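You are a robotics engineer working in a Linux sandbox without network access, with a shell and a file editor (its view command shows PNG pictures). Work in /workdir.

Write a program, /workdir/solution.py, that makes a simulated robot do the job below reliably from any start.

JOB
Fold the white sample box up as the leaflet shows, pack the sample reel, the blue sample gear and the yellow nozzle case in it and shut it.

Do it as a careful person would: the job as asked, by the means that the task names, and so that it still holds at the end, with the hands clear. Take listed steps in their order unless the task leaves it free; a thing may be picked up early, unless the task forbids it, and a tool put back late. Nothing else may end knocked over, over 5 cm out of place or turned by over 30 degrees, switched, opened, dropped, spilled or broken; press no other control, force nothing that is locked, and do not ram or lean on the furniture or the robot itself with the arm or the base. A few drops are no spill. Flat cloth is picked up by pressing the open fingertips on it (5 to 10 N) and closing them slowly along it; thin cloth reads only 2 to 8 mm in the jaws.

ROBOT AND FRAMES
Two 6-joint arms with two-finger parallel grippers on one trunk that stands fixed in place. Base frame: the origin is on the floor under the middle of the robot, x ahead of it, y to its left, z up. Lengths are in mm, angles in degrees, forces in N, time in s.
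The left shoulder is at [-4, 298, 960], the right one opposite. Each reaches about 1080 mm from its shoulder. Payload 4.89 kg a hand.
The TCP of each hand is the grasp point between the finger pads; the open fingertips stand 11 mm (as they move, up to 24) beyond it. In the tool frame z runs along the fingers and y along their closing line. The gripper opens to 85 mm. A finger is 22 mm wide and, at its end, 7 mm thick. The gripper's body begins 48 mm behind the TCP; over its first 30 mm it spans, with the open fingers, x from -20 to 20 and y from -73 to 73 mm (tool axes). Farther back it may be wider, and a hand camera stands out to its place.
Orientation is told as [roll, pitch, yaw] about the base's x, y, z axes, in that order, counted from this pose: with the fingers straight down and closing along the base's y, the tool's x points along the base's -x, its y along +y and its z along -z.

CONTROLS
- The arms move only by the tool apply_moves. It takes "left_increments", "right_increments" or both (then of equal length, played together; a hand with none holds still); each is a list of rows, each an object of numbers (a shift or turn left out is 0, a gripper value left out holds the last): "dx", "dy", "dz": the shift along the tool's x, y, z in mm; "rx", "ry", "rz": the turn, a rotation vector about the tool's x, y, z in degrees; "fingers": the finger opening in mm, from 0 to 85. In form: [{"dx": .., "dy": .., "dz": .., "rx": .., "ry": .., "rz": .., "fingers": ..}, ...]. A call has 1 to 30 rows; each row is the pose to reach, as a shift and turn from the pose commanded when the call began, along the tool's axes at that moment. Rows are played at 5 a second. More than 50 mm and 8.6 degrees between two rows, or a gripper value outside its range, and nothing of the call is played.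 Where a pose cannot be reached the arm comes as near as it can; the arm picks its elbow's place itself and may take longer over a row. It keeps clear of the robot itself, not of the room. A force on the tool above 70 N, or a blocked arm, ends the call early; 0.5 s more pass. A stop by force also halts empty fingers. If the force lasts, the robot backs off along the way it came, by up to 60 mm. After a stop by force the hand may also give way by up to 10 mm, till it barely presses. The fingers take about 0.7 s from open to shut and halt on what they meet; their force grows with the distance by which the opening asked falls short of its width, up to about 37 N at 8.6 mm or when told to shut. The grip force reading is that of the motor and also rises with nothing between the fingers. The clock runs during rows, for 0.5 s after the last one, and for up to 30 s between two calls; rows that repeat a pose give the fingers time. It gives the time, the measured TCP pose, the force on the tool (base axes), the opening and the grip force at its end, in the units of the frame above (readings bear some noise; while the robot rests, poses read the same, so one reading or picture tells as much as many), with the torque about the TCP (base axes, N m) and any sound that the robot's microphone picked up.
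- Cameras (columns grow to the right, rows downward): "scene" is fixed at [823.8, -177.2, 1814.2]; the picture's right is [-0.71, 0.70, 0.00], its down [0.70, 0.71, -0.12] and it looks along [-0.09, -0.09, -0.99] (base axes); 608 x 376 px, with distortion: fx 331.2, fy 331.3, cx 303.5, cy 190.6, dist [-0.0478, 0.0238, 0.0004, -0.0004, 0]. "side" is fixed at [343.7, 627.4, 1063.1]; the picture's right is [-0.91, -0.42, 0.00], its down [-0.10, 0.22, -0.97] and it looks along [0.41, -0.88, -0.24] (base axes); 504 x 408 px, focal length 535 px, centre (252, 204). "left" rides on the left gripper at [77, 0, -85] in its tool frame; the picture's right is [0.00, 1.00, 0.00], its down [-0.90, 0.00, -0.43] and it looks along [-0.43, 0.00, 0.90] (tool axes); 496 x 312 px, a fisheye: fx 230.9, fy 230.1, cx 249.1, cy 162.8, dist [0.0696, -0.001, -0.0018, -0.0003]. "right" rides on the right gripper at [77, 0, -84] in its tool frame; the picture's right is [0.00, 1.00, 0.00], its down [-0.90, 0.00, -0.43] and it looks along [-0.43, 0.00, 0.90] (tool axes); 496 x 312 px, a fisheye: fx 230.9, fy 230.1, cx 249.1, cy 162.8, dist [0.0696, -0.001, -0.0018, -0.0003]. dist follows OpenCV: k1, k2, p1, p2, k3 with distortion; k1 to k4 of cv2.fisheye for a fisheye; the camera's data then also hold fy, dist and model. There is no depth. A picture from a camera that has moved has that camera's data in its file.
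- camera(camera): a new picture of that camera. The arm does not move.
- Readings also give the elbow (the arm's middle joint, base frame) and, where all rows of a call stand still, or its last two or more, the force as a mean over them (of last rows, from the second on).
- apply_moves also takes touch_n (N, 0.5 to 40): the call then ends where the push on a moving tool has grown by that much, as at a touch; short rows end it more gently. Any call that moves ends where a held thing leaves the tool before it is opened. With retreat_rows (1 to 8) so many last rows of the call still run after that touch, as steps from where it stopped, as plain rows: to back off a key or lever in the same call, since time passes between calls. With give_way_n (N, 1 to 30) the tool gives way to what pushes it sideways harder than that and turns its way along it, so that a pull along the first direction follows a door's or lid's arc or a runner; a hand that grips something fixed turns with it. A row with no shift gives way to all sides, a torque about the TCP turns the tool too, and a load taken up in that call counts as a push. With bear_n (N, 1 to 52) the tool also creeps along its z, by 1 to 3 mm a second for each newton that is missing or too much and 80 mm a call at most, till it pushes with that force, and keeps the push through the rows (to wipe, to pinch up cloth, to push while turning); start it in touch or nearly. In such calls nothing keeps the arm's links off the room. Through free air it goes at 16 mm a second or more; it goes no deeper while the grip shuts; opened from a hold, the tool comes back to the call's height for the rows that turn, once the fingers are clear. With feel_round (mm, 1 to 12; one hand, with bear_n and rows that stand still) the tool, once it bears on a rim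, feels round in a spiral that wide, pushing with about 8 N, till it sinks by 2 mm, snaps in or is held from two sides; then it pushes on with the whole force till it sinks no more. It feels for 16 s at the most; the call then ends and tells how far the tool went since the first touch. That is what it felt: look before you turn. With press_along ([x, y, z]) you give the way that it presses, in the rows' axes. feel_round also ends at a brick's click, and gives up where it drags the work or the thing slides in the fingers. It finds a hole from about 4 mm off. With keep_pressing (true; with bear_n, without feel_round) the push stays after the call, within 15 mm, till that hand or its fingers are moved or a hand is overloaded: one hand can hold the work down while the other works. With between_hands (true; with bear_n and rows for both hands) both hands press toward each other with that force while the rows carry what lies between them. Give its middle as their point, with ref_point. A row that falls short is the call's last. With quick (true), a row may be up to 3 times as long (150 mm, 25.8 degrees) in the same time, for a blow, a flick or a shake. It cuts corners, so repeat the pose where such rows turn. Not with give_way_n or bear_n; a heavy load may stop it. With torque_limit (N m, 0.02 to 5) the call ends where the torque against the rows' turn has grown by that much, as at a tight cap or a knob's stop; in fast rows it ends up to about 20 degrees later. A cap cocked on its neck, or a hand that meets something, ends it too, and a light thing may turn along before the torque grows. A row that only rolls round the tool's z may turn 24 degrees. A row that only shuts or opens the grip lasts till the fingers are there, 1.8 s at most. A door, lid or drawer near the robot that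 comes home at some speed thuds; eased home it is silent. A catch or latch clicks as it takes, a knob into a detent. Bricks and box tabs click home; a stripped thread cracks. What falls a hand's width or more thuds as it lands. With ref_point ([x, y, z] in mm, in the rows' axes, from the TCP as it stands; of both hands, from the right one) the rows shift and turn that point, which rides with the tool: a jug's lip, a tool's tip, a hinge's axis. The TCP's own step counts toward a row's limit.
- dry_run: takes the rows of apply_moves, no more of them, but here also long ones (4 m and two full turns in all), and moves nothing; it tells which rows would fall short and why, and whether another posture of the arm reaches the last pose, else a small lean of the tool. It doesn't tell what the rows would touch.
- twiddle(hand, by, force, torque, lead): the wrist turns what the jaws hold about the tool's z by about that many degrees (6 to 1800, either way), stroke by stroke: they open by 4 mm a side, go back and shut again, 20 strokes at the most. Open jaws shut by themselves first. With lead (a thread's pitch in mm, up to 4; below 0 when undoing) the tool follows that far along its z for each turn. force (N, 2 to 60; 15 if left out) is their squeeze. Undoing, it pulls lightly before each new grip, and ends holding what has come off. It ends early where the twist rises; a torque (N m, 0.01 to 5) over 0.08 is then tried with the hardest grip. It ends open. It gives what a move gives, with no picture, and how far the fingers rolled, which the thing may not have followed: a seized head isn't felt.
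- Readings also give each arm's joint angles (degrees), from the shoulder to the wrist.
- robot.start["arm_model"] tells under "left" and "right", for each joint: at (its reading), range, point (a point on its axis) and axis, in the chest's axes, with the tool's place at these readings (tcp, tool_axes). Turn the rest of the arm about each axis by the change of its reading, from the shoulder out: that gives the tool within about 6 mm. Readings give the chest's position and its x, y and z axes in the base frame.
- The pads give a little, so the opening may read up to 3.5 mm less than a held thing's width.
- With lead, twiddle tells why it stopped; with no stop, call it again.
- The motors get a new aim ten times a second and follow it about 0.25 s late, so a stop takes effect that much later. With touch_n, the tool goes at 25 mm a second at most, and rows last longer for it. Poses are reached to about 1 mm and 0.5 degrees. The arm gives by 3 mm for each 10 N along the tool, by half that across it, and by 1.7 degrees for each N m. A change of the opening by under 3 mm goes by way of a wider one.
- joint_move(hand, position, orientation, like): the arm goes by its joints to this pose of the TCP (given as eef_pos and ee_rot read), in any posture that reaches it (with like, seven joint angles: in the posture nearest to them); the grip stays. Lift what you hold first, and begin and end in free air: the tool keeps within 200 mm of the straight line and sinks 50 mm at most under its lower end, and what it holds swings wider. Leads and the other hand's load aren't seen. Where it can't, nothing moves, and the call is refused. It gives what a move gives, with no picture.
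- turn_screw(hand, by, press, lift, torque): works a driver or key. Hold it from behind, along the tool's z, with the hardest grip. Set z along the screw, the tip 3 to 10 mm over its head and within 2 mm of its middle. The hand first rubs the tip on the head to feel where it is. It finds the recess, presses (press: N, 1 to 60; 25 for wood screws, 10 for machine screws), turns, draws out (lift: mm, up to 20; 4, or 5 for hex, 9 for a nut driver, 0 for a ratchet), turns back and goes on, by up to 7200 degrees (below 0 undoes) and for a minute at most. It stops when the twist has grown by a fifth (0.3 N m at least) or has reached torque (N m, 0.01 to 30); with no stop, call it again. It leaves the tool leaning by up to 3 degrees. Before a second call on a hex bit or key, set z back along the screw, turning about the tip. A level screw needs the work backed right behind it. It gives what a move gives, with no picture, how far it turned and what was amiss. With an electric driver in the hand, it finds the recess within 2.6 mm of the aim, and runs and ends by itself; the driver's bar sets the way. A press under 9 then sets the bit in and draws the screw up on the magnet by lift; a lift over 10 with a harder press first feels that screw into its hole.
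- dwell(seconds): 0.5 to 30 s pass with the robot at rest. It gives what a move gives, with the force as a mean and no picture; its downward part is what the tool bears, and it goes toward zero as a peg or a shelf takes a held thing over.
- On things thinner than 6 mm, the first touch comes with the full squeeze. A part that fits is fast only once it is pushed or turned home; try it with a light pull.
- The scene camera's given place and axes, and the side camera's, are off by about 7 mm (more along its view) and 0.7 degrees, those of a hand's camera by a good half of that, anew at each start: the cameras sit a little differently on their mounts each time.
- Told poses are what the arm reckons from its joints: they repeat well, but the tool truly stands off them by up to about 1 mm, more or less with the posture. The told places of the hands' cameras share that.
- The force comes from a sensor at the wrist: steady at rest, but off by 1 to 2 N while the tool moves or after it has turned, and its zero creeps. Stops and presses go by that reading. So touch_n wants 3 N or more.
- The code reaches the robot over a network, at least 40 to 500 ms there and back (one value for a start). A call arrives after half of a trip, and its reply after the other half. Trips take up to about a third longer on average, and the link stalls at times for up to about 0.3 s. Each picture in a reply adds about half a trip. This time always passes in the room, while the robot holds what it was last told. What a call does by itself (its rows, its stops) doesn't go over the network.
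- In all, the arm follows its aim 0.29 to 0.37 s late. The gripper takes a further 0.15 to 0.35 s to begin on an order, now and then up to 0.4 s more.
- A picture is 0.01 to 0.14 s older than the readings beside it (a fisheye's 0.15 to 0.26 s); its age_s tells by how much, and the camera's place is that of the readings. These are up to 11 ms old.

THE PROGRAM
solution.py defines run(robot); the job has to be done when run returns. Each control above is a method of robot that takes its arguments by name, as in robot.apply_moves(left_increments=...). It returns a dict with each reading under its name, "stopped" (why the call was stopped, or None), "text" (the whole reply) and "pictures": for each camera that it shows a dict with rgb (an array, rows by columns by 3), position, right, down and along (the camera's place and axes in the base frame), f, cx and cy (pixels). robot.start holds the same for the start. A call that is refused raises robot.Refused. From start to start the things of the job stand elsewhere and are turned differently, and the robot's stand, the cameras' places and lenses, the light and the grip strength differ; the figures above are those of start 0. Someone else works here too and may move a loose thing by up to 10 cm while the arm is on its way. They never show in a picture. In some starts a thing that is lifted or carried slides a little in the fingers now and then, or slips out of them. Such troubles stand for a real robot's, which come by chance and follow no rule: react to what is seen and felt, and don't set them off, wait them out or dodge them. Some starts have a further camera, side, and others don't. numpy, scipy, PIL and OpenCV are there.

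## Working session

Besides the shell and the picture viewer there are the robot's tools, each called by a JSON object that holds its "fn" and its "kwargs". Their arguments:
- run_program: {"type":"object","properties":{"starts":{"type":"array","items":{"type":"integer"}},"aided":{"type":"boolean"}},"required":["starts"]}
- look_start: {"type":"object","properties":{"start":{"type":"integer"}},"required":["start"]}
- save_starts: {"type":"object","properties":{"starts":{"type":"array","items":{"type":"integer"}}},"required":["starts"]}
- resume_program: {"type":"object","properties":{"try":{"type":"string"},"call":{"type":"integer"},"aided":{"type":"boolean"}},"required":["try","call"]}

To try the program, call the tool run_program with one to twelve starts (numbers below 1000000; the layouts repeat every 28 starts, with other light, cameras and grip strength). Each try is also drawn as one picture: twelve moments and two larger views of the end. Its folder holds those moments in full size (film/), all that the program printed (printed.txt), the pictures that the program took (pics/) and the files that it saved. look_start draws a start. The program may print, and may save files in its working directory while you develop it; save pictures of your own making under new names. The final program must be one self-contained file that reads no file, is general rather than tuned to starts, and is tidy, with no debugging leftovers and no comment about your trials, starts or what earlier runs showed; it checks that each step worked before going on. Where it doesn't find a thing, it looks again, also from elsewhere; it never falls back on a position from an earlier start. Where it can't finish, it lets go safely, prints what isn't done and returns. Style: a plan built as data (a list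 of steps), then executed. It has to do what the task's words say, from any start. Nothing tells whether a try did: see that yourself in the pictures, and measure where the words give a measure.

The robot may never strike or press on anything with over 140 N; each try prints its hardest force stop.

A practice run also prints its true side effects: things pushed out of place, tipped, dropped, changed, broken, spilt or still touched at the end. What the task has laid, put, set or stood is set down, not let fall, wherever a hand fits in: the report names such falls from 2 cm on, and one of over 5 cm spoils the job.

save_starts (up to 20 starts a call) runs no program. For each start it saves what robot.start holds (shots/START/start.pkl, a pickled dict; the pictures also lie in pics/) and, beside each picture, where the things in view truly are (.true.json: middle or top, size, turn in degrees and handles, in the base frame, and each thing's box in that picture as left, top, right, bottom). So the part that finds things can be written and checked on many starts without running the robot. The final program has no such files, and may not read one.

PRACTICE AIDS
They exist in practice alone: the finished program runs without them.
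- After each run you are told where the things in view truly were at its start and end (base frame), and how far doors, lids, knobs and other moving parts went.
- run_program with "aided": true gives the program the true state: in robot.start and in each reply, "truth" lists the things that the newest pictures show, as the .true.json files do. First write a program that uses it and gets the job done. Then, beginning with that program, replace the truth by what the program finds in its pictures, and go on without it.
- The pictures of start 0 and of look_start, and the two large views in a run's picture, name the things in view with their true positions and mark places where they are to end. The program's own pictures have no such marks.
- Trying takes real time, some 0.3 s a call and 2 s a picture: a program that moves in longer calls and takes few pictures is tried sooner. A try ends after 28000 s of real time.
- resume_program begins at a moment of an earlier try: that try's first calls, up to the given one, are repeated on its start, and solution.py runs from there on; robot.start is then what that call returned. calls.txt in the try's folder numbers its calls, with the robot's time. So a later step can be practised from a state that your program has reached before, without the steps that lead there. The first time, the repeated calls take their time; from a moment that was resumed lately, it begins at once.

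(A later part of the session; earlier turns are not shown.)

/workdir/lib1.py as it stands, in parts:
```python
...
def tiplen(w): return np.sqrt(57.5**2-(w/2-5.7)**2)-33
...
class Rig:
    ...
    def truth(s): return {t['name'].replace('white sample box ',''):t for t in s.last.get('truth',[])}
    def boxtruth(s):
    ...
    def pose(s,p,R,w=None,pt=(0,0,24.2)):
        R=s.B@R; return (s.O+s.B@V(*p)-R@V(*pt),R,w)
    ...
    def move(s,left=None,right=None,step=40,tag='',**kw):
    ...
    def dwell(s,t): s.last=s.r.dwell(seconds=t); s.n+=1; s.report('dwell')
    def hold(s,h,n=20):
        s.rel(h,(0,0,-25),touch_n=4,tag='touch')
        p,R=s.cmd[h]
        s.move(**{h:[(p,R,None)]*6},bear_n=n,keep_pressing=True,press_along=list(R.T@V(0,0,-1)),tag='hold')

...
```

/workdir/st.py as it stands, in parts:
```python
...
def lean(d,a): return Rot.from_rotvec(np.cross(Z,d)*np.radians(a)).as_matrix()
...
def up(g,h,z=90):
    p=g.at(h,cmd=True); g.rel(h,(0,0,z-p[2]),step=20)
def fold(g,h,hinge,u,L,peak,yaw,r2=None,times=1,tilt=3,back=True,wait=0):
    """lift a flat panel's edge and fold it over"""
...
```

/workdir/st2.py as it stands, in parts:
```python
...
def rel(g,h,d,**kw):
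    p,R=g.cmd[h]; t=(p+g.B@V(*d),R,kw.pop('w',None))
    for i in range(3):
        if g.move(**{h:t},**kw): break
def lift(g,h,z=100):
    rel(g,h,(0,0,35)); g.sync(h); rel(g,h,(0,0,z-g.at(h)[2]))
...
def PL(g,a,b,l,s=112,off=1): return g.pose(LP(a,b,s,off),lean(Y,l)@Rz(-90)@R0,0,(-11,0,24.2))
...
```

View /workdir/v/a.png

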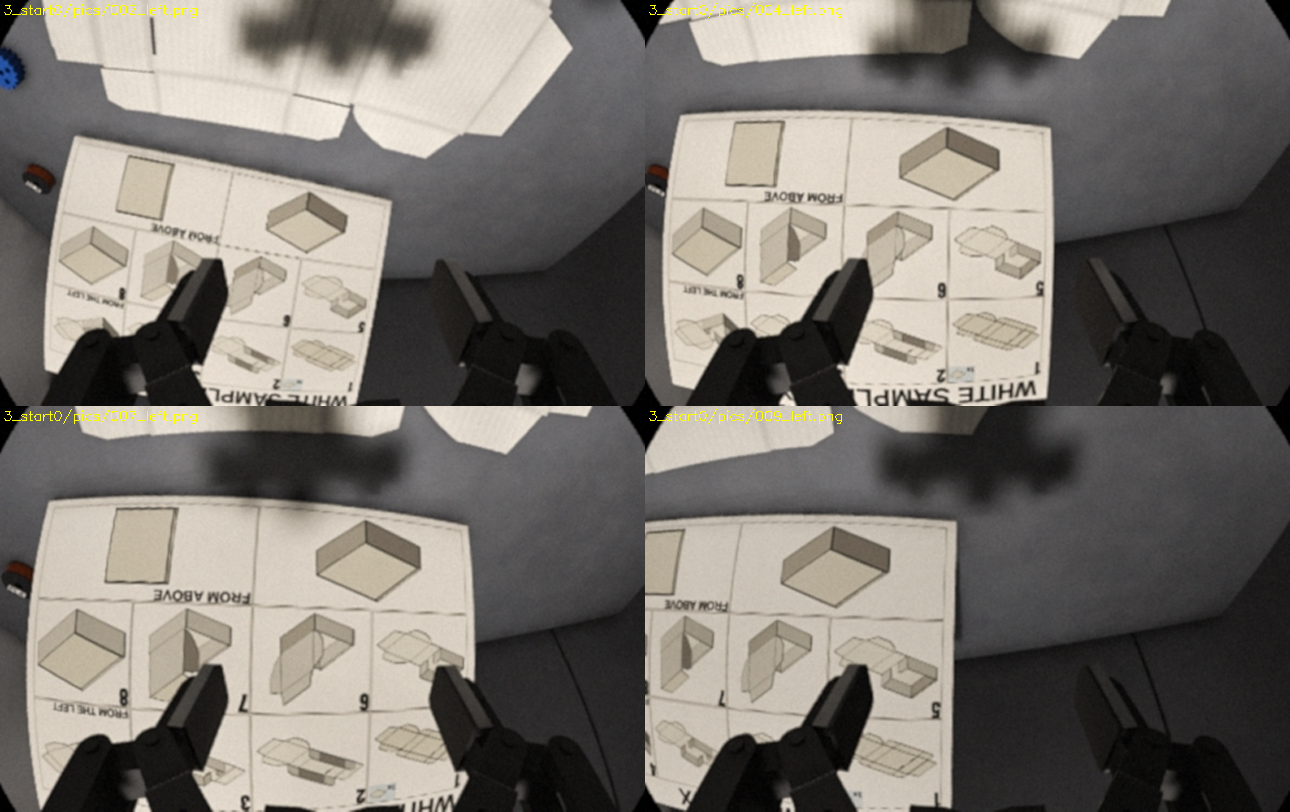

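```bash
cd /workdir
cat > st3.py <<'E'
from st2 import *
def D(g):
    g.boxtruth(); R=lean(-Y,25)@Rz(90)@R0
    g.go('right',(0,100,110),R,0)
    hold(g,'right',(0,140),R,0); g.boxtruth()
    fold(g,'left',(0,254.6),Y,47,100,-90,wait=8,back=False)
    g.go('left',(0,310,40)); up(g,'left'); g.pic('scene'); g.boxtruth()
    g.go('left',(0,300,90),R0)
    for sx in (-1,1):
        g.go('left',(sx*130,280,90),R0)
        fold(g,'left',(sx*77.5,212),sx*X,45,158,0,wait=8); up(g,'left'); g.boxtruth()
    g.go('left',(0,330,110),Rz(-90)@R0,0)
    g.pic('scene')
def E1(g):
    g.boxtruth(); lift(g,'right',110); g.pic('scene'); g.boxtruth()
    F=V(0,-70,0)
    def P(t,w,z=28): return g.pose(F+Rx(t)@V(0,3,z),Rx(t)@R0,w)
    g.move(right=[P(0,30,110)]); g.move(right=[P(0,30)]); g.move(right=[P(0,0)]*4)
    g.move(left=PL(g,10,0,55,190))
    g.move(right=[P(t,0) for t in range(4,21,4)])
    g.move(left=PL(g,14,0,55,100),step=20)
    g.move(left=[PL(g,a,0,55,s) for a,s in zip(np.linspace(16,35,5),np.linspace(102,112,5))],right=[P(t,0) for t in (16,12,8,4,0)])
    g.move(left=[PL(g,a,8,55) for a in range(40,91,5)]); g.dwell(8)
    g.move(left=[PL(g,a,0,55) for a in range(85,24,-5)])
    g.move(right=[P(0,30)]*3); lift(g,'right',110); g.pic('scene')
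def pack(g):
    h='right'; T=g.truth(); g.boxtruth()
    for n,xy in (('sample reel',(0,15)),('blue sample gear',(-42,-18)),('yellow nozzle case',(46,-15))):
        t=T[n]; log(t); p=g.B.T@(V(*t['centre'])-g.O); by=np.degrees(np.arctan2(g.B[1,0],g.B[0,0]))
        yaw=(t['yaw']-by+90+90)%180-90 if 'case' in n else 0
        R=Rz(yaw)@R0; pt=(0,0,20)
        g.go(h,(p[0],p[1],110),R,80,pt); g.go(h,(p[0],p[1],4),R,80,pt); g.move(right=[g.pose((p[0],p[1],4),R,0,pt)]*4)
        w=g.last['right_width']
        g.go(h,(p[0],p[1],100),R,0,pt); g.go(h,(*xy,100),R0,0,pt); g.go(h,(*xy,14),R0,0,pt);g.dwell(1)
        g.go(h,(*xy,0),R0,0,pt,touch_n=3,step=3); rel(g,h,(0,0,1),w=w+10); rel(g,h,(0,0,0));rel(g,h,(0,0,100)); g.dwell(1)
    g.pic('scene')
def E2(g,bmax=72):
    g.boxtruth(); R=lean(-Y,50)@Rz(90)@R0; pt=(-11,0,tiplen(50))
    g.go('right',(0,-100,100),R,50,pt); g.go('right',(0,-90,45),R,50,pt); g.go('right',(0,-70.5,45),R,50,pt,step=5)
    g.move(left=[PL(g,a,3,55) for a in range(35,86,5)])
    g.move(left=[PL(g,86,0,42,27)],step=10); g.move(left=[PL(g,90,0,42,27)]); g.pic('side')
    for b in (15,30,45,60,bmax):
        g.move(left=[PL(g,92,c,42-c*.5,27) for c in (b-7,b)])
    g.dwell(8); g.pic('side')
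    g.move(left=[PL(g,90,c,42-c*.5,27) for c in (50,30,10)]+[PL(g,70,0,50,27)]); g.dwell(2); g.pic('side')
E
cat > solution.py <<'E'
import sys,os
sys.path.insert(0,'/workdir')
from st3 import *
def run(robot):
    g=Rig(robot); g.quiet=True; g.pic('scene'); D(g); log('D',g.n); E1(g); log('E1',g.n); g.quiet=False; pack(g); log('pack',g.n); E2(g)
E
```

```text
(no output)
```

{"fn": "resume_program", "kwargs": {"try": "025_start12", "call": 124, "aided": true}}

```text
start 12: the program ran to its end; ended at 530 s after 112 calls; force stops 0; side effects: kit box front is still touched; kit box lid is still touched; picture: runs/028_start12/film.png
truly, at the start (base frame, mm): white sample box middle [642.0, -18.0, 741.0], turned 4.0 degrees; sample reel middle [638.0, -388.0, 749.0], turned 19.0 degrees; white sample box inside top [642.0, -16.0, 742.0], turned 4.0 degrees; blue sample gear middle [738.0, -288.0, 748.0], turned -67.0 degrees; yellow nozzle case middle [559.0, -415.0, 748.0], turned 78.0 degrees; white sample box left back ear middle [529.0, 71.0, 741.0], turned to 0.0 degrees (shut 90.0, open 0.0); white sample box left side middle [534.0, -24.0, 741.0], turned to -0.0 degrees (shut 90.0, open 0.0); white sample box back wall middle [635.0, 78.0, 741.0], turned to -0.0 degrees (shut 90.0, open 0.0); white sample box left lid wing middle [532.0, 168.0, 741.0], turned to 0.0 degrees (shut 90.0, open 0.0); white sample box lid middle [630.0, 171.0, 741.0], turned to 0.0 degrees (shut 90.0, open 0.0); white sample box left front ear middle [541.0, -121.0, 741.0], turned to -0.0 degrees (shut 90.0, open 0.0); white sample box front wall middle [648.0, -114.0, 741.0], turned to -0.0 degrees (shut 90.0, open 0.0); white sample box right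 back ear middle [743.0, 85.0, 741.0], turned to 0.0 degrees (shut 90.0, open 0.0); white sample box right side middle [749.0, -11.0, 741.0], turned to -0.0 degrees (shut 90.0, open 0.0); white sample box wall top middle [650.0, -142.0, 741.0], turned to -0.0 degrees (shut 90.0, open 0.0); white sample box right lid wing middle [727.0, 181.0, 741.0], turned to 0.0 degrees (shut 90.0, open 0.0)
truly, at the end (base frame, mm): white sample box middle [649.0, -18.0, 741.0], turned 3.0 degrees; sample reel middle [648.0, -3.0, 751.0], turned 19.0 degrees; white sample box inside top [649.0, -17.0, 742.0], turned 3.0 degrees; blue sample gear middle [608.0, -37.0, 750.0], turned -67.0 degrees; yellow nozzle case middle [568.0, -398.0, 748.0], turned 78.0 degrees; white sample box wall top middle [652.0, -85.0, 794.0], turned to 84.7 degrees (shut 90.0, open 0.0); white sample box front wall middle [652.0, -88.0, 768.0], turned to 89.5 degrees (shut 90.0, open 0.0); white sample box inner wall middle [652.0, -83.0, 768.0], turned to 94.5 degrees (shut 90.0, open 0.0); white sample box lid middle [644.0, 74.0, 850.0], turned to 43.3 degrees (shut 90.0, open 0.0); white sample box right front ear middle [704.0, -83.0, 768.0], turned to 89.6 degrees (shut 90.0, open 0.0); white sample box left front ear middle [600.0, -88.0, 768.0], turned to 89.6 degrees (shut 90.0, open 0.0); white sample box back wall middle [645.0, 67.0, 763.0], turned to 54.3 degrees (shut 90.0, open 0.0); white sample box left back ear middle [592.0, 48.0, 768.0], turned to 87.4 degrees (shut 90.0, open 0.0); white sample box right back ear middle [698.0, 53.0, 768.0], turned to 87.4 degrees (shut 90.0, open 0.0); white sample box left lid wing middle [569.0, 49.0, 850.0], turned to 92.9 degrees (shut 90.0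, open 0.0); white sample box right lid wing middle [721.0, 57.0, 850.0], turned to 93.9 degrees (shut 90.0, open 0.0)
truly, parts that move: white sample box left back ear turns from 90 (shut) to 0 (open) degrees: 0 at the start, 0 to 90.1 on the way, 87.4 at the end; white sample box left side turns from 90 (shut) to 0 (open) degrees: -0 at the start, -0 to 91.3 on the way, 89.1 at the end; white sample box back wall turns from 90 (shut) to 0 (open) degrees: -0 at the start, -1.7 to 90.5 on the way, 54.3 at the end; white sample box left lid wing turns from 90 (shut) to 0 (open) degrees: 0 at the start, 0 to 156.9 on the way, 92.9 at the end; white sample box lid turns from 90 (shut) to 0 (open) degrees: 0 at the start, -0.9 to 71.9 on the way, 43.3 at the end; white sample box left front ear turns from 90 (shut) to 0 (open) degrees: -0 at the start, -0 to 92.8 on the way, 89.6 at the end; white sample box front wall turns from 90 (shut) to 0 (open) degrees: -0 at the start, -0 to 90.8 on the way, 89.5 at the end; white sample box right back ear turns from 90 (shut) to 0 (open) degrees: 0 at the start, 0 to 90.1 on the way, 87.4 at the end
```

```bash
cd /workdir; ./ll 62 250 | sed 's/LS=.*IW=9.//' ; ./pv side 3
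```

```text
/workdir/runs/028_start12/
box [649.  -18.4 740. ] 2.67
E1 58
box [648.1 -17.9 740. ] 2.93
{'name': 'sample reel', 'centre': [638.0, -388.0, 749.0], 'size': [54.0, 54.0, 18.0], 'yaw': 19.0, 'tilt': 0, 'foot_top_z': [740.0, 758.0]}
[59]  t=429.2 L [2.1, 225.3, 59.8] F[-1.2, 3.9, 0.7] w0.0 R [-30.4, -369.1, 106.5] F[-2.8, -3.7, 2.1] w80.5 | LS=89 RS=89 LB=86 RB=86 WT=85 BW=40 LID=1 LW=93 RW=94 FL=60 [648.0, -18.0, 741.0] 3.0 0
[60]  t=430.6 L [2.1, 225.6, 59.7] F[-1.2, 3.0, 0.6] w0.0 R [-30.4, -369.6, 0.2] F[-2.8, -3.3, 1.6] w80.5 | LS=89 RS=89 LB=86 RB=86 FW=90 BW=40 LID=1 LW=93 RW=94 FL=60 [648.0, -18.0, 741.0] 3.0 0
[61]  t=432.8 L [2.0, 225.5, 59.7] F[-1.0, 3.7, 0.2] w0.0 R [-30.2, -369.3, 0.4] F[-3.2, -3.5, 1.8] w54.0 | LS=89 RS=89 LB=86 RB=86 FW=90 BW=40 LID=1 LW=93 RW=94 FL=60 [648.0, -18.0, 741.0] 3.0 0
[62]  t=434.2 L [2.1, 225.4, 59.7] F[-1.0, 3.9, -0.1] w0.0 R [-30.7, -369.2, 96.9] F[-2.5, -3.7, 1.8] w54.0 | LS=89 RS=89 LB=86 RB=86 WT=85 BW=40 LID=1 LW=93 RW=94 FL=60 [648.0, -18.0, 741.0] 3.0 0
[63]  t=437.0 L [2.0, 225.6, 59.8] F[-0.9, 4.5, 0.7] w0.0 R [-0.9, 15.0, 96.2] F[-2.6, -3.9, 1.4] w54.0 |  LID=1 LW=93 RW=94 FL=60 [648.0, -18.0, 741.0] 3.0 0
[64]  t=438.4 L [2.1, 225.3, 59.8] F[-0.1, 4.0, 0.9] w0.0 R [-0.5, 15.1, 10.1] F[-3.2, -3.7, 0.6] w54.0 |  BW=40 LID=1 FL=60 [648.0, -18.0, 741.0] 3.0 0
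[65] dwell t=440.0 L [2.1, 225.3, 59.8] F[-0.8, 3.4, 0.8] w0.0 R [-0.6, 15.1, 10.3] F[-2.4, -3.8, 0.6] w54.0 |  BW=40 LID=1 FL=60 [648.0, -18.0, 741.0] 3.0 0
[66]  t=441.8 L [2.1, 225.3, 59.8] F[-0.9, 4.0, 0.3] w0.0 R [-0.5, 15.0, 1.9] F[-0.2, 0.3, 0.4] w54.0 |  BW=40 LID=1 FL=60 [648.0, -18.0, 741.0] 3.0 0 stopped in row 5 (right hand): TOUCH's line, as far 
[67]  t=443.4 L [2.1, 225.3, 59.8] F[-1.2, 3.7, 0.8] w0.0 R [-0.3, 15.1, 3.0] F[-0.1, 0.3, 0.0] w64.5 |  BW=40 LID=1 FL=60 [648.0, -18.0, 741.0] 3.0 0
[68]  t=444.4 L [2.1, 225.3, 59.8] F[-1.0, 3.7, 0.9] w0.0 R [-0.3, 15.1, 3.0] F[-0.1, 0.5, -0.3] w64.5 |  BW=40 LID=1 FL=60 [648.0, -18.0, 741.0] 3.0 0
[69]  t=445.8 L [2.1, 225.2, 59.7] F[-1.7, 3.5, 0.7] w0.0 R [-1.3, 14.8, 102.5] F[-0.6, -0.3, -0.3] w64.5 |  LID=1 LW=93 RW=94 FL=60 [648.0, -18.0, 741.0] 3.0 0
[70] dwell t=447.5 L [2.1, 225.2, 59.8] F[-1.7, 4.1, 0.8] w0.0 R [-1.3, 14.8, 102.7] F[-0.8, -0.6, 0.3] w64.5 |  LID=1 LW=93 RW=94 FL=60 [648.0, -18.0, 741.0] 3.0 0
{'name': 'blue sample gear', 'centre': [738.0, -288.0, 748.0], 'size': [48.0, 48.0, 16.0], 'yaw': -67.0, 'tilt': 0, 'foot_top_z': [740.0, 756.0]}
[71]  t=450.7 L [2.1, 225.2, 59.8] F[-0.8, 3.8, 1.2] w0.0 R [76.5, -274.5, 104.9] F[-0.4, 0.2, 1.4] w80.5 | RF=90 LB=86 RB=86 FW=90 WT=85 IW=94 BW=40 LID=1 LW=93 RW=94 FL=60 [648.0, -18.0, 741.0] 3.0 0
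[72]  t=452.3 L [2.1, 225.3, 59.8] F[-0.4, 4.3, 0.2] w0.0 R [75.9, -274.0, -1.2] F[-0.8, -0.6, 0.6] w80.5 | RF=90 LB=86 RB=86 FW=90 WT=85 IW=94 BW=40 LID=1 LW=93 RW=94 FL=60 [648.0, -18.0, 741.0] 3.0 0
[73]  t=454.7 L [2.1, 225.3, 59.8] F[-0.6, 3.7, 0.4] w0.0 R [75.8, -274.0, -0.8] F[-0.5, -0.5, 0.6] w47.5 | RF=90 LB=86 RB=86 FW=90 WT=85 IW=94 BW=40 LID=1 LW=93 RW=94 FL=60 [648.0, -18.0, 741.0] 3.0 0
[74]  t=456.9 L [2.1, 225.2, 59.8] F[-1.9, 4.5, 0.7] w0.0 R [76.0, -273.8, 94.9] F[-0.4, 0.4, -0.4] w47.5 | RF=90 LB=86 RB=86 FW=90 WT=85 IW=94 BW=40 LID=1 LW=93 RW=94 FL=60 [648.0, -18.0, 741.0] 3.0 0
[75]  t=459.3 L [2.0, 225.3, 59.8] F[-1.3, 3.9, -0.1] w0.0 R [-41.7, -18.3, 94.9] F[-0.7, -0.3, 0.4] w47.5 |  LID=1 LW=93 RW=94 FL=60 [648.0, -18.0, 741.0] 3.0 0
[76]  t=460.7 L [2.0, 225.3, 59.8] F[-1.6, 3.7, 0.5] w0.0 R [-41.6, -18.1, 9.3] F[-0.4, 0.0, 0.9] w47.5 |  BW=40 LID=1 RW=94 FL=60 [648.0, -18.0, 741.0] 3.0 0
[77] dwell t=462.3 L [2.1, 225.3, 59.8] F[-1.5, 3.5, 0.1] w0.0 R [-41.6, -18.1, 9.6] F[-0.3, -0.1, 0.8] w47.5 |  BW=40 LID=1 RW=94 FL=60 [648.0, -18.0, 741.0] 3.0 0
[78]  t=463.5 L [2.1, 225.3, 59.8] F[-0.9, 3.8, -0.1] w0.0 R [-41.5, -18.0, 8.4] F[-0.8, -0.3, 0.6] w47.5 |  BW=40 LID=1 RW=94 FL=60 [648.0, -18.0, 741.0] 3.0 0 stopped in row 2 (right hand): TOUCH's line, as 
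[79]  t=465.1 L [2.1, 225.3, 59.8] F[-0.7, 3.5, 0.0] w0.0 R [-41.5, -18.3, 9.4] F[0.0, 0.3, 0.1] w58.1 |  BW=39 LID=0 RW=94 FL=60 [648.0, -19.0, 741.0] 3.0 0
[80]  t=466.1 L [2.1, 225.3, 59.8] F[-1.1, 4.0, 0.1] w0.0 R [-41.5, -18.3, 9.4] F[-0.5, -0.2, 0.2] w58.1 |  BW=39 LID=0 RW=94 FL=60 [648.0, -19.0, 741.0] 3.0 0
[81]  t=467.5 L [2.1, 225.2, 59.7] F[-1.4, 3.7, 0.8] w0.0 R [-42.1, -18.6, 109.8] F[-0.0, -0.1, -0.1] w58.1 |  LID=0 LW=93 RW=94 FL=60 [648.0, -19.0, 741.0] 3.0 0
[82] dwell t=469.1 L [2.1, 225.2, 59.8] F[-1.8, 4.3, 0.3] w0.0 R [-42.1, -18.4, 109.7] F[0.3, -0.0, -0.2] w58.1 |  LID=0 LW=93 RW=94 FL=60 [648.0, -19.0, 741.0] 3.0 0
{'name': 'yellow nozzle case', 'centre': [559.0, -415.0, 748.0], 'size': [50.0, 32.0, 17.0], 'yaw': 78.0, 'tilt': 0, 'foot_top_z': [740.0, 757.0]}
[83]  t=471.9 L [2.1, 225.3, 59.8] F[-0.9, 3.7, 1.2] w0.0 R [-111.8, -392.2, 106.1] F[-1.2, -1.1, 0.0] w79.9 |  BW=39 LID=0 LW=93 RW=94 FL=60 [648.0, -19.0, 741.0] 3.0 0
[84]  t=473.3 L [2.1, 225.3, 59.9] F[-1.5, 3.7, 1.3] w0.0 R [-110.3, -391.0, 2.9] F[-2.4, 2.6, 9.9] w81.5 |  BW=39 LID=0 LW=93 RW=94 FL=60 [648.0, -19.0, 741.0] 3.0 0
[85]  t=479.7 L [1.9, 225.2, 60.0] F[-1.8, 4.0, 0.4] w0.0 R [-110.4, -392.7, 4.4] F[-2.9, -2.0, 11.9] w22.7 |  BW=39 LID=0 LW=93 RW=94 FL=60 [648.0, -19.0, 741.0] 3.0 0
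[86]  t=481.1 L [2.1, 225.1, 59.8] F[-1.2, 3.8, 1.0] w0.0 R [-110.9, -392.2, 96.3] F[-1.0, -1.1, -0.4] w0.0 |  BW=39 LID=0 LW=93 RW=94 FL=60 [648.0, -19.0, 741.0] 3.0 0
[87]  t=484.9 L [2.0, 225.3, 60.0] F[-1.6, 3.8, 1.0] w0.0 R [45.5, -16.2, 96.5] F[-0.1, 0.2, -0.4] w0.0 | RS=89 LF=90 RF=90 RB=86 FW=90 WT=85 IW=94 LID=0 LW=93 RW=94 FL=60 [648.0, -19.0, 741.0] 3.0 0
[88]  t=486.3 L [2.0, 225.4, 60.1] F[-1.9, 4.1, 1.6] w0.0 R [44.9, -16.6, 10.6] F[-1.1, 0.4, 0.6] w0.0 | RS=89 LF=90 RF=90 RB=86 FW=90 WT=85 IW=94 BW=39 LID=0 RW=94 FL=60 [648.0, -19.0, 741.0] 3.0 0
[89] dwell t=488.0 L [2.0, 225.4, 60.0] F[-1.4, 4.0, 1.2] w0.0 R [44.9, -16.7, 10.5] F[-0.2, 0.3, 0.4] w0.0 | RS=89 LF=90 RF=90 RB=86 FW=90 WT=85 IW=94 BW=39 LID=0 RW=94 FL=60 [648.0, -19.0, 741.0] 3.0 0
[90]  t=489.8 L [2.0, 225.4, 60.0] F[-1.3, 4.2, 1.2] w0.0 R [45.0, -16.3, 0.0] F[0.1, -0.7, 0.4] w0.0 | RS=89 LF=90 RF=90 RB=86 FW=90 WT=85 IW=94 BW=39 LID=0 RW=94 FL=60 [648.0, -19.0, 741.0] 3.0 0 stopped in row 5 (right hand): TOUCH's line, as far 
[91]  t=492.3 L [2.0, 225.3, 60.0] F[-1.2, 4.3, 0.9] w0.0 R [45.6, -15.1, 1.2] F[-0.4, -1.1, -0.8] w32.7 | RS=89 LF=90 RF=90 RB=86 FW=90 WT=85 IW=94 BW=39 LID=0 RW=94 FL=60 [648.0, -19.0, 741.0] 3.0 0
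[92]  t=493.2 L [2.0, 225.4, 60.0] F[-1.7, 4.3, 0.3] w0.0 R [45.6, -15.1, 1.2] F[-0.6, -0.6, -0.6] w32.7 | RS=89 LF=90 RF=90 RB=86 FW=90 WT=85 IW=94 BW=39 LID=0 RW=94 FL=60 [648.0, -19.0, 741.0] 3.0 0
[93]  t=494.6 L [2.0, 225.3, 59.9] F[-1.7, 3.8, 0.5] w0.0 R [44.7, -15.7, 100.6] F[0.5, -0.6, -1.0] w32.7 | RS=89 LF=90 RF=90 RB=86 FW=90 WT=85 IW=94 LID=0 LW=93 RW=94 FL=60 [648.0, -19.0, 741.0] 3.0 0
[94] dwell t=496.2 L [2.0, 225.3, 60.0] F[-1.7, 3.8, 0.2] w0.0 R [44.7, -15.6, 100.5] F[0.1, -0.0, -0.7] w32.7 | RS=89 LF=90 RF=90 RB=86 FW=90 WT=85 IW=94 LID=0 LW=93 RW=94 FL=60 [648.0, -19.0, 741.0] 3.0 0
[95] pic t=496.2 L [2.0, 225.3, 60.0] F[-1.7, 3.8, 0.2] w0.0 R [44.7, -15.6, 100.5] F[0.1, -0.0, -0.7] w32.7 | RS=89 LF=90 RF=90 RB=86 FW=90 WT=85 IW=94 LID=0 LW=93 RW=94 FL=60 [648.0, -19.0, 741.0] 3.0 0
pack 95
box [648.2 -18.9 740. ] 2.94
[96]  t=499.9 L [2.0, 226.3, 60.0] F[-1.7, 4.0, 1.1] w0.0 R [-0.1, -104.9, 89.2] F[3.9, 3.3, -2.6] w50.0 |  BW=39 LID=0 LW=93 RW=94 FL=60 [648.0, -19.0, 741.0] 3.0 0
[97]  t=501.1 L [1.9, 226.3, 60.0] F[-0.7, 3.9, 1.0] w0.0 R [-0.7, -93.6, 34.3] F[3.1, 2.9, -2.3] w50.0 |  LID=0 LW=93 RW=94 FL=60 [648.0, -19.0, 741.0] 3.0 0
[98]  t=502.7 L [2.0, 226.4, 60.0] F[-0.4, 4.6, 0.7] w0.0 R [0.5, -74.3, 34.2] F[3.5, 2.7, -3.4] w50.0 |  LID=0 LW=93 RW=94 FL=60 [649.0, -18.0, 741.0] 3.0 0
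[99]  t=505.7 L [-0.7, 85.4, 156.0] F[-1.6, 4.2, 0.8] w0.0 R [0.4, -74.6, 34.1] F[3.3, 3.7, -3.1] w50.0 |  LID=5 LW=93 RW=94 FL=60 [649.0, -18.0, 741.0] 3.0 0
[100]  t=508.1 L [-0.5, 84.6, 73.2] F[-1.0, 4.1, 1.8] w0.0 R [0.3, -74.7, 34.2] F[3.6, 3.2, -2.5] w50.0 | LF=90 RF=90 LB=89 RB=89 FW=90 WT=85 IW=94 BW=85 LID=5 LW=93 RW=94 [649.0, -18.0, 741.0] 3.0 0
[101]  t=510.0 L [-0.4, 78.1, 73.0] F[-0.1, 4.5, 0.9] w0.0 R [0.3, -74.7, 34.2] F[3.5, 2.6, -1.8] w50.0 | LF=90 RF=90 LB=90 RB=90 FW=90 WT=85 IW=94 BW=89 LID=4 LW=93 RW=94 [649.0, -18.0, 741.0] 3.0 0
[102] pic t=510.0 L [-0.4, 78.1, 73.0] F[-0.1, 4.5, 0.9] w0.0 R [0.3, -74.7, 34.2] F[3.5, 2.6, -1.8] w50.0 | LF=90 RF=90 LB=90 RB=90 FW=90 WT=85 IW=94 BW=89 LID=4 LW=93 RW=94 [649.0, -18.0, 741.0] 3.0 0
[103]  t=511.4 L [-1.7, 70.5, 72.7] F[0.7, 7.0, 1.2] w0.0 R [0.1, -75.2, 34.0] F[2.8, 0.5, -3.7] w50.0 | LF=90 RF=90 LB=90 RB=90 FW=90 WT=85 IW=94 BW=90 LID=16 LW=93 RW=94 [648.0, -19.0, 741.0] 3.0 0
[104]  t=512.6 L [-1.2, 65.0, 71.7] F[0.2, 7.4, 1.5] w0.0 R [0.2, -75.3, 34.1] F[2.3, -0.0, -3.4] w50.0 | LF=90 RF=90 LB=90 RB=90 FW=90 WT=85 IW=94 BW=90 LID=30 LW=93 RW=94 [649.0, -20.0, 741.0] 3.0 0
[105]  t=513.8 L [-1.1, 58.8, 69.2] F[0.1, 6.7, 3.1] w0.0 R [0.2, -75.1, 34.1] F[3.6, 1.3, -2.8] w50.0 | LF=90 RF=90 LB=90 RB=90 FW=90 WT=85 IW=94 BW=90 LID=47 LW=93 FL=60 [649.0, -20.0, 741.0] 3.0 0
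[106]  t=514.9 L [-1.1, 55.5, 64.8] F[2.2, 6.0, 3.3] w0.0 R [0.2, -74.6, 34.3] F[2.6, 2.8, -2.5] w50.0 | LF=90 RF=90 LB=90 RB=90 FW=90 WT=85 IW=94 BW=90 LID=61 LW=93 FL=60 [649.0, -19.0, 741.0] 3.0 0
[107]  t=516.2 L [-0.8, 52.6, 61.6] F[1.2, 8.5, 4.9] w0.0 R [0.2, -74.7, 34.3] F[3.0, 2.3, -3.2] w50.0 | LF=90 RF=90 LB=90 RB=90 FW=90 WT=85 IW=94 BW=90 LID=72 LW=93 FL=60 [649.0, -19.0, 741.0] 3.0 0
[108] dwell t=524.8 L [-0.9, 52.5, 61.6] F[0.9, 7.3, 4.9] w0.0 R [0.2, -74.9, 34.3] F[3.2, 2.5, -2.9] w50.0 | LF=90 RF=90 LB=90 RB=90 FW=90 WT=85 IW=94 BW=90 LID=72 LW=93 FL=60 [649.0, -19.0, 741.0] 3.0 0
[109] pic t=524.8 L [-0.9, 52.5, 61.6] F[0.9, 7.3, 4.9] w0.0 R [0.2, -74.9, 34.3] F[3.2, 2.5, -2.9] w50.0 | LF=90 RF=90 LB=90 RB=90 FW=90 WT=85 IW=94 BW=90 LID=72 LW=93 FL=60 [649.0, -19.0, 741.0] 3.0 0
[110]  t=527.4 L [-0.8, 104.6, 67.2] F[-0.1, 3.4, 0.5] w0.0 R [0.3, -74.4, 34.3] F[2.9, 2.8, -2.1] w50.0 | LF=90 RF=90 LB=87 RB=87 FW=90 WT=85 IW=94 BW=54 LID=43 LW=93 RW=94 [649.0, -18.0, 741.0] 3.0 0
[111] dwell t=530.1 L [-1.1, 104.5, 66.9] F[-0.4, 4.0, 1.5] w0.0 R [0.2, -74.4, 34.3] F[3.4, 2.6, -2.6] w50.0 | LF=90 RF=90 LB=87 RB=87 FW=90 WT=85 IW=94 BW=54 LID=43 LW=93 RW=94 [649.0, -18.0, 741.0] 3.0 0
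[112] pic t=530.1 L [-1.1, 104.5, 66.9] F[-0.4, 4.0, 1.5] w0.0 R [0.2, -74.4, 34.3] F[3.4, 2.6, -2.6] w50.0 | LF=90 RF=90 LB=87 RB=87 FW=90 WT=85 IW=94 BW=54 LID=43 LW=93 RW=94 [649.0, -18.0, 741.0] 3.0 0
```

View /workdir/v/a.png

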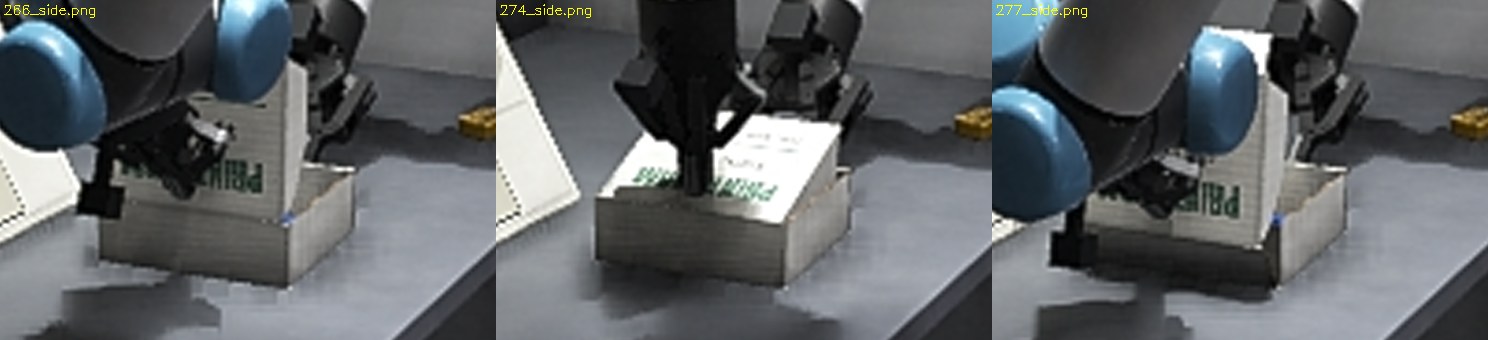

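```bash
cd /workdir; cat >> st3.py <<'E'
def FP(e,f,d=28,off=1): return LP(90,90-e)+r2(d,180-e+f)+r2(off,90-e+f)
def E2(g):
    g.boxtruth(); R=lean(-Y,50)@Rz(90)@R0; pt=(-11,0,24.2); h='right'
    g.go(h,(0,-100,100),R,0,pt); g.go(h,(0,-90,45),R,0,pt); g.go(h,(0,-69.5,45),R,0,pt,step=5)
    g.move(left=[PL(g,a,3,55) for a in range(35,86,5)])
    g.move(left=[PL(g,84,0,40,16)],step=10); g.move(left=[PL(g,90,0,40,16)]); g.pic('side')
    for b in (15,30,45,55):
        g.move(left=[PL(g,91,c,36,16) for c in (b-7,b)])
    p,R=g.cmd['left']; g.move(left=[(p,R,None)]*6,bear_n=18,keep_pressing=True,press_along=list(R.T@V(0,0,-1)),tag='hold')
    g.dwell(5); g.pic('side')
    R=lean(-Y,20)@Rz(90)@R0
    P=lambda p:g.pose(p,R,0,pt)
    g.go(h,(0,-110,50),pt=pt); g.move(right=[P((0,-110,150)),P(FP(36,60,28,25))])
    for e,f in ((36,62),(34,72),(32,82),(30,92),(28,102),(26,110),(24,110),(20,106),(16,102),(13,98)):
        g.move(right=[P(FP(e,f))],step=5,tag=f'e{e}f{f}')
        if e in(26,13): g.pic('side')
    g.move(right=[P((0,-75,75)),P((0,-75,125)),P((0,-25,125))],step=15); g.pic('side')
    g.go(h,(0,-30,60),Rz(90)@R0,0,pt,step=8); g.hold(h,8); g.dwell(8)
    lift(g,'left',150); lift(g,'right',150); g.dwell(5); g.pic('side'); g.dwell(30)
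E
cat > solution.py <<'E'
import sys,os
sys.path.insert(0,'/workdir')
from st3 import *
def run(robot):
    g=Rig(robot); E2(g)
E
```

```text
(no output)
```

{"fn": "resume_program", "kwargs": {"try": "028_start12", "call": 219, "aided": true}}

```text
start 12: the program ran to its end; ended at 599 s after 41 calls; force stops 0; side effects: none; picture: runs/029_start12/film.png
truly, at the start (base frame, mm): white sample box middle [642.0, -18.0, 741.0], turned 4.0 degrees; sample reel middle [638.0, -388.0, 749.0], turned 19.0 degrees; white sample box inside top [642.0, -16.0, 742.0], turned 4.0 degrees; blue sample gear middle [738.0, -288.0, 748.0], turned -67.0 degrees; yellow nozzle case middle [559.0, -415.0, 748.0], turned 78.0 degrees; white sample box left back ear middle [529.0, 71.0, 741.0], turned to 0.0 degrees (shut 90.0, open 0.0); white sample box left side middle [534.0, -24.0, 741.0], turned to -0.0 degrees (shut 90.0, open 0.0); white sample box back wall middle [635.0, 78.0, 741.0], turned to -0.0 degrees (shut 90.0, open 0.0); white sample box left lid wing middle [532.0, 168.0, 741.0], turned to 0.0 degrees (shut 90.0, open 0.0); white sample box lid middle [630.0, 171.0, 741.0], turned to 0.0 degrees (shut 90.0, open 0.0); white sample box left front ear middle [541.0, -121.0, 741.0], turned to -0.0 degrees (shut 90.0, open 0.0); white sample box front wall middle [648.0, -114.0, 741.0], turned to -0.0 degrees (shut 90.0, open 0.0); white sample box right back ear middle [743.0, 85.0, 741.0], turned to 0.0 degrees (shut 90.0, open 0.0); white sample box right side middle [749.0, -11.0, 741.0], turned to -0.0 degrees (shut 90.0, open 0.0); white sample box wall top middle [650.0, -142.0, 741.0], turned to -0.0 degrees (shut 90.0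, open 0.0); white sample box right lid wing middle [727.0, 181.0, 741.0], turned to 0.0 degrees (shut 90.0, open 0.0)
truly, at the end (base frame, mm): white sample box middle [648.0, -22.0, 741.0], turned 3.0 degrees; white sample box inside top [648.0, -21.0, 742.0], turned 3.0 degrees; yellow nozzle case middle [568.0, -398.0, 748.0], turned 78.0 degrees; white sample box wall top middle [652.0, -89.0, 794.0], turned to 84.6 degrees (shut 90.0, open 0.0); white sample box lid middle [648.0, -18.0, 791.0], turned to 92.8 degrees (shut 90.0, open 0.0); white sample box back wall middle [645.0, 48.0, 768.0], turned to 89.8 degrees (shut 90.0, open 0.0); white sample box inner wall middle [652.0, -86.0, 768.0], turned to 94.6 degrees (shut 90.0, open 0.0); white sample box front wall middle [652.0, -92.0, 768.0], turned to 89.5 degrees (shut 90.0, open 0.0); white sample box lid flap middle [651.0, -84.0, 765.0], turned to 87.4 degrees (shut 90.0, open 0.0); white sample box right lid wing middle [724.0, -17.0, 771.0], turned to 93.9 degrees (shut 90.0, open 0.0); white sample box left lid wing middle [572.0, -24.0, 770.0], turned to 92.9 degrees (shut 90.0, open 0.0); white sample box right side middle [730.0, -18.0, 768.0], turned to 89.4 degrees (shut 90.0, open 0.0); white sample box left side middle [567.0, -26.0, 768.0], turned to 89.4 degrees (shut 90.0, open 0.0); box leaflet middle [914.0, 145.0, 873.0], turned -92.0 degrees
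truly, parts that move: white sample box left back ear turns from 90 (shut) to 0 (open) degrees: 0 at the start, 0 to 90.1 on the way, 89.6 at the end; white sample box left side turns from 90 (shut) to 0 (open) degrees: -0 at the start, -0 to 89.4 on the way, 89.4 at the end; white sample box back wall turns from 90 (shut) to 0 (open) degrees: -0 at the start, -2.5 to 90.5 on the way, 89.8 at the end; white sample box left lid wing turns from 90 (shut) to 0 (open) degrees: 0 at the start, 0 to 156.9 on the way, 92.9 at the end; white sample box lid turns from 90 (shut) to 0 (open) degrees: 0 at the start, -0.9 to 92.8 on the way, 92.8 at the end; white sample box left front ear turns from 90 (shut) to 0 (open) degrees: -0 at the start, -0 to -0 on the way, -0 at the end; white sample box front wall turns from 90 (shut) to 0 (open) degrees: -0 at the start, -0 to 90.5 on the way, 89.5 at the end; white sample box right back ear turns from 90 (shut) to 0 (open) degrees: 0 at the start, 0 to 90.1 on the way, 89.6 at the end
```

```bash
cd /workdir; ./ll 62 250 | sed 's/|.*IW=9.//' ; ./pv side 6
```

```text
/workdir/runs/029_start12/
box [648.2 -18.8 740. ] 2.85
[1]  t=499.9 L [1.6, 226.5, 59.9] F[-1.7, 4.0, 0.9] w0.0 R [0.3, -106.9, 92.2] F[4.1, 3.3, -2.7] w0.0  BW=39 LID=0 LW=93 RW=94 FL=60 [648.0, -19.0, 741.0] 3.0 0
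[2]  t=501.1 L [1.5, 226.5, 59.9] F[-0.6, 3.8, 1.0] w0.0 R [-0.0, -96.6, 37.6] F[3.0, 2.9, -2.5] w0.0  BW=39 LID=0 LW=93 RW=94 FL=60 [648.0, -19.0, 741.0] 3.0 0
[3]  t=502.9 L [1.6, 226.5, 59.9] F[-0.7, 4.2, 0.8] w0.0 R [0.3, -76.6, 37.2] F[3.6, 2.7, -3.0] w0.0  BW=39 LID=0 LW=93 RW=94 FL=60 [648.0, -18.0, 741.0] 3.0 0
[4]  t=505.9 L [0.5, 85.9, 157.0] F[-1.5, 4.8, 0.6] w0.0 R [0.6, -76.4, 37.0] F[3.1, 3.7, -3.1] w0.0  BW=84 LID=5 LW=93 RW=94 FL=60 [648.0, -18.0, 741.0] 3.0 0
[5]  t=509.3 L [-0.9, 86.9, 63.2] F[-0.3, 4.9, 0.4] w0.0 R [0.7, -76.5, 37.0] F[3.6, 2.8, -2.3] w0.0  BW=83 LID=3 LW=93 RW=94 FL=60 [648.0, -18.0, 741.0] 3.0 0
[6]  t=510.3 L [-0.7, 79.3, 63.1] F[-0.8, 6.2, 0.3] w0.0 R [0.7, -76.4, 37.0] F[3.7, 2.4, -2.4] w0.0  BW=89 LID=3 LW=93 RW=94 FL=60 [648.0, -18.0, 741.0] 3.0 0
[7] pic t=510.3 L [-0.7, 79.3, 63.1] F[-0.8, 6.2, 0.3] w0.0 R [0.7, -76.4, 37.0] F[3.7, 2.4, -2.4] w0.0  BW=89 LID=3 LW=93 RW=94 FL=60 [648.0, -18.0, 741.0] 3.0 0
[8]  t=511.7 L [-0.8, 75.5, 63.7] F[-0.3, 7.9, 0.9] w0.0 R [0.7, -77.1, 37.0] F[3.1, 0.2, -3.2] w0.0  BW=90 LID=8 LW=93 RW=94 FL=60 [648.0, -19.0, 741.0] 3.0 0
[9]  t=512.9 L [-1.0, 72.2, 62.6] F[-0.3, 9.0, 1.4] w0.0 R [0.6, -77.8, 36.9] F[3.3, -0.2, -2.8] w0.0  BW=90 LID=18 LW=93 RW=94 [648.0, -20.0, 741.0] 3.0 0
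[10]  t=514.1 L [-1.0, 67.9, 60.5] F[-0.3, 8.5, 3.6] w0.0 R [0.6, -77.7, 37.0] F[3.1, -0.5, -2.8] w0.0  BW=90 LID=35 LW=93 RW=94 FL=60 [648.0, -20.0, 741.0] 3.0 0
[11]  t=515.3 L [-0.8, 65.7, 59.1] F[-0.1, 6.8, 4.9] w0.0 R [0.6, -77.7, 37.0] F[3.1, 0.2, -2.6] w0.0  BW=90 LID=44 LW=93 RW=94 FL=60 [648.0, -20.0, 741.0] 3.0 0
[12] hold t=517.3 L [-0.1, 65.3, 56.1] F[-3.1, 7.3, 19.1] w0.0 R [0.5, -77.2, 37.2] F[3.9, 1.5, -2.7] w0.0  BW=90 LID=54 LW=93 RW=94 FL=60 [648.0, -19.0, 741.0] 3.0 0
[13] dwell t=523.0 L [0.4, 65.6, 55.9] F[-1.6, 7.6, 18.1] w0.0 R [0.3, -77.2, 36.9] F[3.9, 1.3, -2.9] w0.0  BW=90 LID=54 LW=93 RW=94 FL=60 [648.0, -19.0, 741.0] 3.0 0
[14] pic t=523.0 L [0.4, 65.6, 55.9] F[-1.6, 7.6, 18.1] w0.0 R [0.3, -77.2, 36.9] F[3.9, 1.3, -2.9] w0.0  BW=90 LID=54 LW=93 RW=94 FL=60 [648.0, -19.0, 741.0] 3.0 0
[15]  t=524.4 L [0.5, 65.6, 55.8] F[-1.3, 7.6, 18.7] w0.0 R [0.0, -117.0, 41.7] F[2.7, 3.9, -2.6] w0.0  BW=90 LID=54 LW=93 RW=94 FL=60 [648.0, -19.0, 741.0] 3.0 0
[16]  t=527.0 L [0.5, 65.5, 55.5] F[-1.2, 6.9, 18.6] w0.0 R [-0.1, -84.4, 139.2] F[3.8, 3.5, -1.9] w0.0 | LS=89 RS=89 LB=90 RB=90 FW=90 WT=85 BW=90 LID=54 LW=93 RW=94 FL=60 [649.0, -20.0, 741.0] 3.0 0
[17] e36f62 t=528.8 L [0.6, 65.3, 55.5] F[-0.8, 6.2, 18.3] w0.0 R [0.5, -73.6, 116.3] F[3.5, 3.9, -1.9] w0.0  BW=90 LID=54 LW=93 RW=94 FL=60 [649.0, -20.0, 741.0] 3.0 0
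[18] e34f72 t=530.9 L [0.6, 65.2, 55.6] F[-0.3, 5.9, 18.8] w0.0 R [0.2, -73.5, 107.5] F[3.0, 3.4, -1.6] w0.0  BW=90 LID=56 LW=93 RW=94 FL=69 [649.0, -20.0, 741.0] 3.0 0
[19] e32f82 t=532.0 L [0.6, 65.1, 55.6] F[-0.4, 5.7, 18.7] w0.0 R [0.4, -71.6, 99.2] F[4.0, 3.2, -1.5] w0.0  BW=90 LID=58 LW=93 RW=94 FL=82 [649.0, -20.0, 741.0] 3.0 0
[20] e30f92 t=533.2 L [0.7, 65.5, 55.2] F[-1.0, 6.1, 17.8] w0.0 R [0.5, -69.5, 92.3] F[3.4, 2.3, -0.9] w0.0  BW=90 LID=59 LW=93 RW=94 FL=92 [649.0, -20.0, 741.0] 3.0 0
[21] e28f102 t=534.4 L [0.6, 65.5, 55.1] F[-0.4, 6.2, 17.6] w0.0 R [0.7, -66.2, 86.0] F[4.1, 2.6, -1.0] w0.0  BW=90 LID=61 LW=93 RW=94 FL=103 [649.0, -20.0, 741.0] 3.0 0
[22] e26f110 t=535.6 L [0.7, 65.5, 55.0] F[-0.9, 6.4, 17.2] w0.0 R [0.4, -63.5, 80.6] F[3.1, 1.9, -1.7] w0.0  BW=90 LID=63 LW=93 RW=94 FL=113 [649.0, -20.0, 741.0] 3.0 0
[23] pic t=535.6 L [0.7, 65.5, 55.0] F[-0.9, 6.4, 17.2] w0.0 R [0.4, -63.5, 80.6] F[3.1, 1.9, -1.7] w0.0  BW=90 LID=63 LW=93 RW=94 FL=113 [649.0, -20.0, 741.0] 3.0 0
[24] e24f110 t=536.9 L [0.7, 65.5, 55.0] F[-0.8, 6.4, 17.4] w0.0 R [0.7, -64.8, 76.1] F[2.8, 2.5, -0.9] w0.0  BW=90 LID=65 LW=93 RW=94 FL=112 [649.0, -20.0, 741.0] 3.0 0
[25] e20f106 t=538.0 L [0.6, 65.5, 54.9] F[-0.0, 6.0, 16.7] w0.0 R [0.4, -68.3, 67.4] F[3.5, 3.2, -1.8] w0.0  BW=90 LID=69 LW=93 RW=94 FL=108 [649.0, -20.0, 741.0] 3.0 0
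[26] e16f102 t=539.2 L [0.6, 65.7, 54.8] F[-0.4, 7.0, 16.1] w0.0 R [0.8, -70.5, 59.1] F[2.6, 2.6, -1.0] w0.0  BW=90 LID=73 LW=93 RW=94 FL=105 [649.0, -20.0, 741.0] 3.0 0
[27] e13f98 t=540.4 L [0.5, 65.5, 54.7] F[1.3, 8.1, 18.7] w0.0 R [0.7, -72.9, 52.5] F[2.8, 2.7, -0.4] w0.0  BW=90 LID=76 LW=93 RW=94 FL=102 [649.0, -21.0, 741.0] 3.0 0
[28] pic t=540.4 L [0.5, 65.5, 54.7] F[1.3, 8.1, 18.7] w0.0 R [0.7, -72.9, 52.5] F[2.8, 2.7, -0.4] w0.0  BW=90 LID=76 LW=93 RW=94 FL=102 [649.0, -21.0, 741.0] 3.0 0
[29]  t=543.5 L [0.2, 65.1, 54.8] F[0.4, 7.2, 17.3] w0.0 R [0.3, -35.4, 121.4] F[3.6, 3.6, -1.7] w0.0  BW=90 LID=75 LW=93 RW=94 FL=99 [648.0, -21.0, 741.0] 3.0 0
[30] pic t=543.5 L [0.2, 65.1, 54.8] F[0.4, 7.2, 17.3] w0.0 R [0.3, -35.4, 121.4] F[3.6, 3.6, -1.7] w0.0  BW=90 LID=75 LW=93 RW=94 FL=99 [648.0, -21.0, 741.0] 3.0 0
[31]  t=546.1 L [0.1, 65.0, 54.4] F[0.3, 6.2, 17.8] w0.0 R [0.3, -41.2, 60.2] F[2.7, 4.4, -0.8] w0.0  BW=90 LID=86 LW=93 RW=94 FL=94 [648.0, -21.0, 741.0] 3.0 0
[32] touch t=547.7 L [0.1, 64.9, 54.2] F[0.3, 6.3, 16.1] w0.0 R [0.6, -40.7, 48.6] F[0.6, -0.9, 0.6] w0.0  BW=90 LID=92 LW=93 RW=94 FL=88 [648.0, -22.0, 741.0] 3.0 0 stopped in row 1 (right hand): TOUCH's line, as
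[33] hold t=549.7 L [0.2, 64.9, 54.2] F[-0.8, 6.4, 17.9] w0.0 R [0.6, -40.7, 48.2] F[-1.2, -2.0, 7.9] w0.0  BW=90 LID=92 LW=93 RW=94 FL=88 [648.0, -22.0, 741.0] 3.0 0
[34] dwell t=558.3 L [0.3, 64.9, 54.1] F[-0.3, 6.5, 17.8] w0.0 R [0.7, -40.7, 48.2] F[-0.8, -2.5, 7.9] w0.0  BW=90 LID=92 LW=93 RW=94 FL=88 [648.0, -22.0, 741.0] 3.0 0
[35]  t=559.3 L [-1.3, 65.0, 80.7] F[-0.8, 3.8, 0.8] w0.0 R [0.7, -40.4, 48.2] F[-1.2, -0.8, 7.8] w0.0  BW=90 LID=93 LW=93 RW=94 FL=88 [648.0, -22.0, 741.0] 3.0 0
[36]  t=560.5 L [-0.8, 65.6, 150.7] F[-0.7, 5.0, 0.4] w0.0 R [0.7, -40.3, 48.2] F[-1.6, -0.7, 7.8] w0.0  BW=90 LID=93 LW=93 RW=94 FL=87 [648.0, -22.0, 741.0] 3.0 0
[37]  t=561.5 L [-0.5, 65.5, 150.4] F[-0.5, 4.2, 0.2] w0.0 R [1.2, -41.3, 78.6] F[0.7, -1.0, -0.9] w0.0  BW=90 LID=93 LW=93 RW=94 FL=87 [648.0, -22.0, 741.0] 3.0 0
[38]  t=562.7 L [-0.4, 65.5, 150.4] F[-0.5, 5.0, 0.8] w0.0 R [1.1, -41.2, 150.5] F[0.8, -0.2, -0.6] w0.0  BW=90 LID=93 LW=93 RW=94 FL=87 [648.0, -22.0, 741.0] 3.0 0
[39] dwell t=568.3 L [-0.6, 65.5, 150.5] F[-1.1, 4.4, 1.0] w0.0 R [1.1, -41.2, 150.8] F[0.6, -0.3, 0.0] w0.0  BW=90 LID=93 LW=93 RW=94 FL=87 [648.0, -22.0, 741.0] 3.0 0
[40] pic t=568.3 L [-0.6, 65.5, 150.5] F[-1.1, 4.4, 1.0] w0.0 R [1.1, -41.2, 150.8] F[0.6, -0.3, 0.0] w0.0  BW=90 LID=93 LW=93 RW=94 FL=87 [648.0, -22.0, 741.0] 3.0 0
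[41] dwell t=599.2 L [-0.6, 65.5, 150.5] F[-1.0, 4.9, 1.5] w0.0 R [1.1, -41.2, 150.8] F[0.0, 0.0, 0.0] w0.0  BW=90 LID=93 LW=93 RW=94 FL=87 [648.0, -22.0, 741.0] 3.0 0
```

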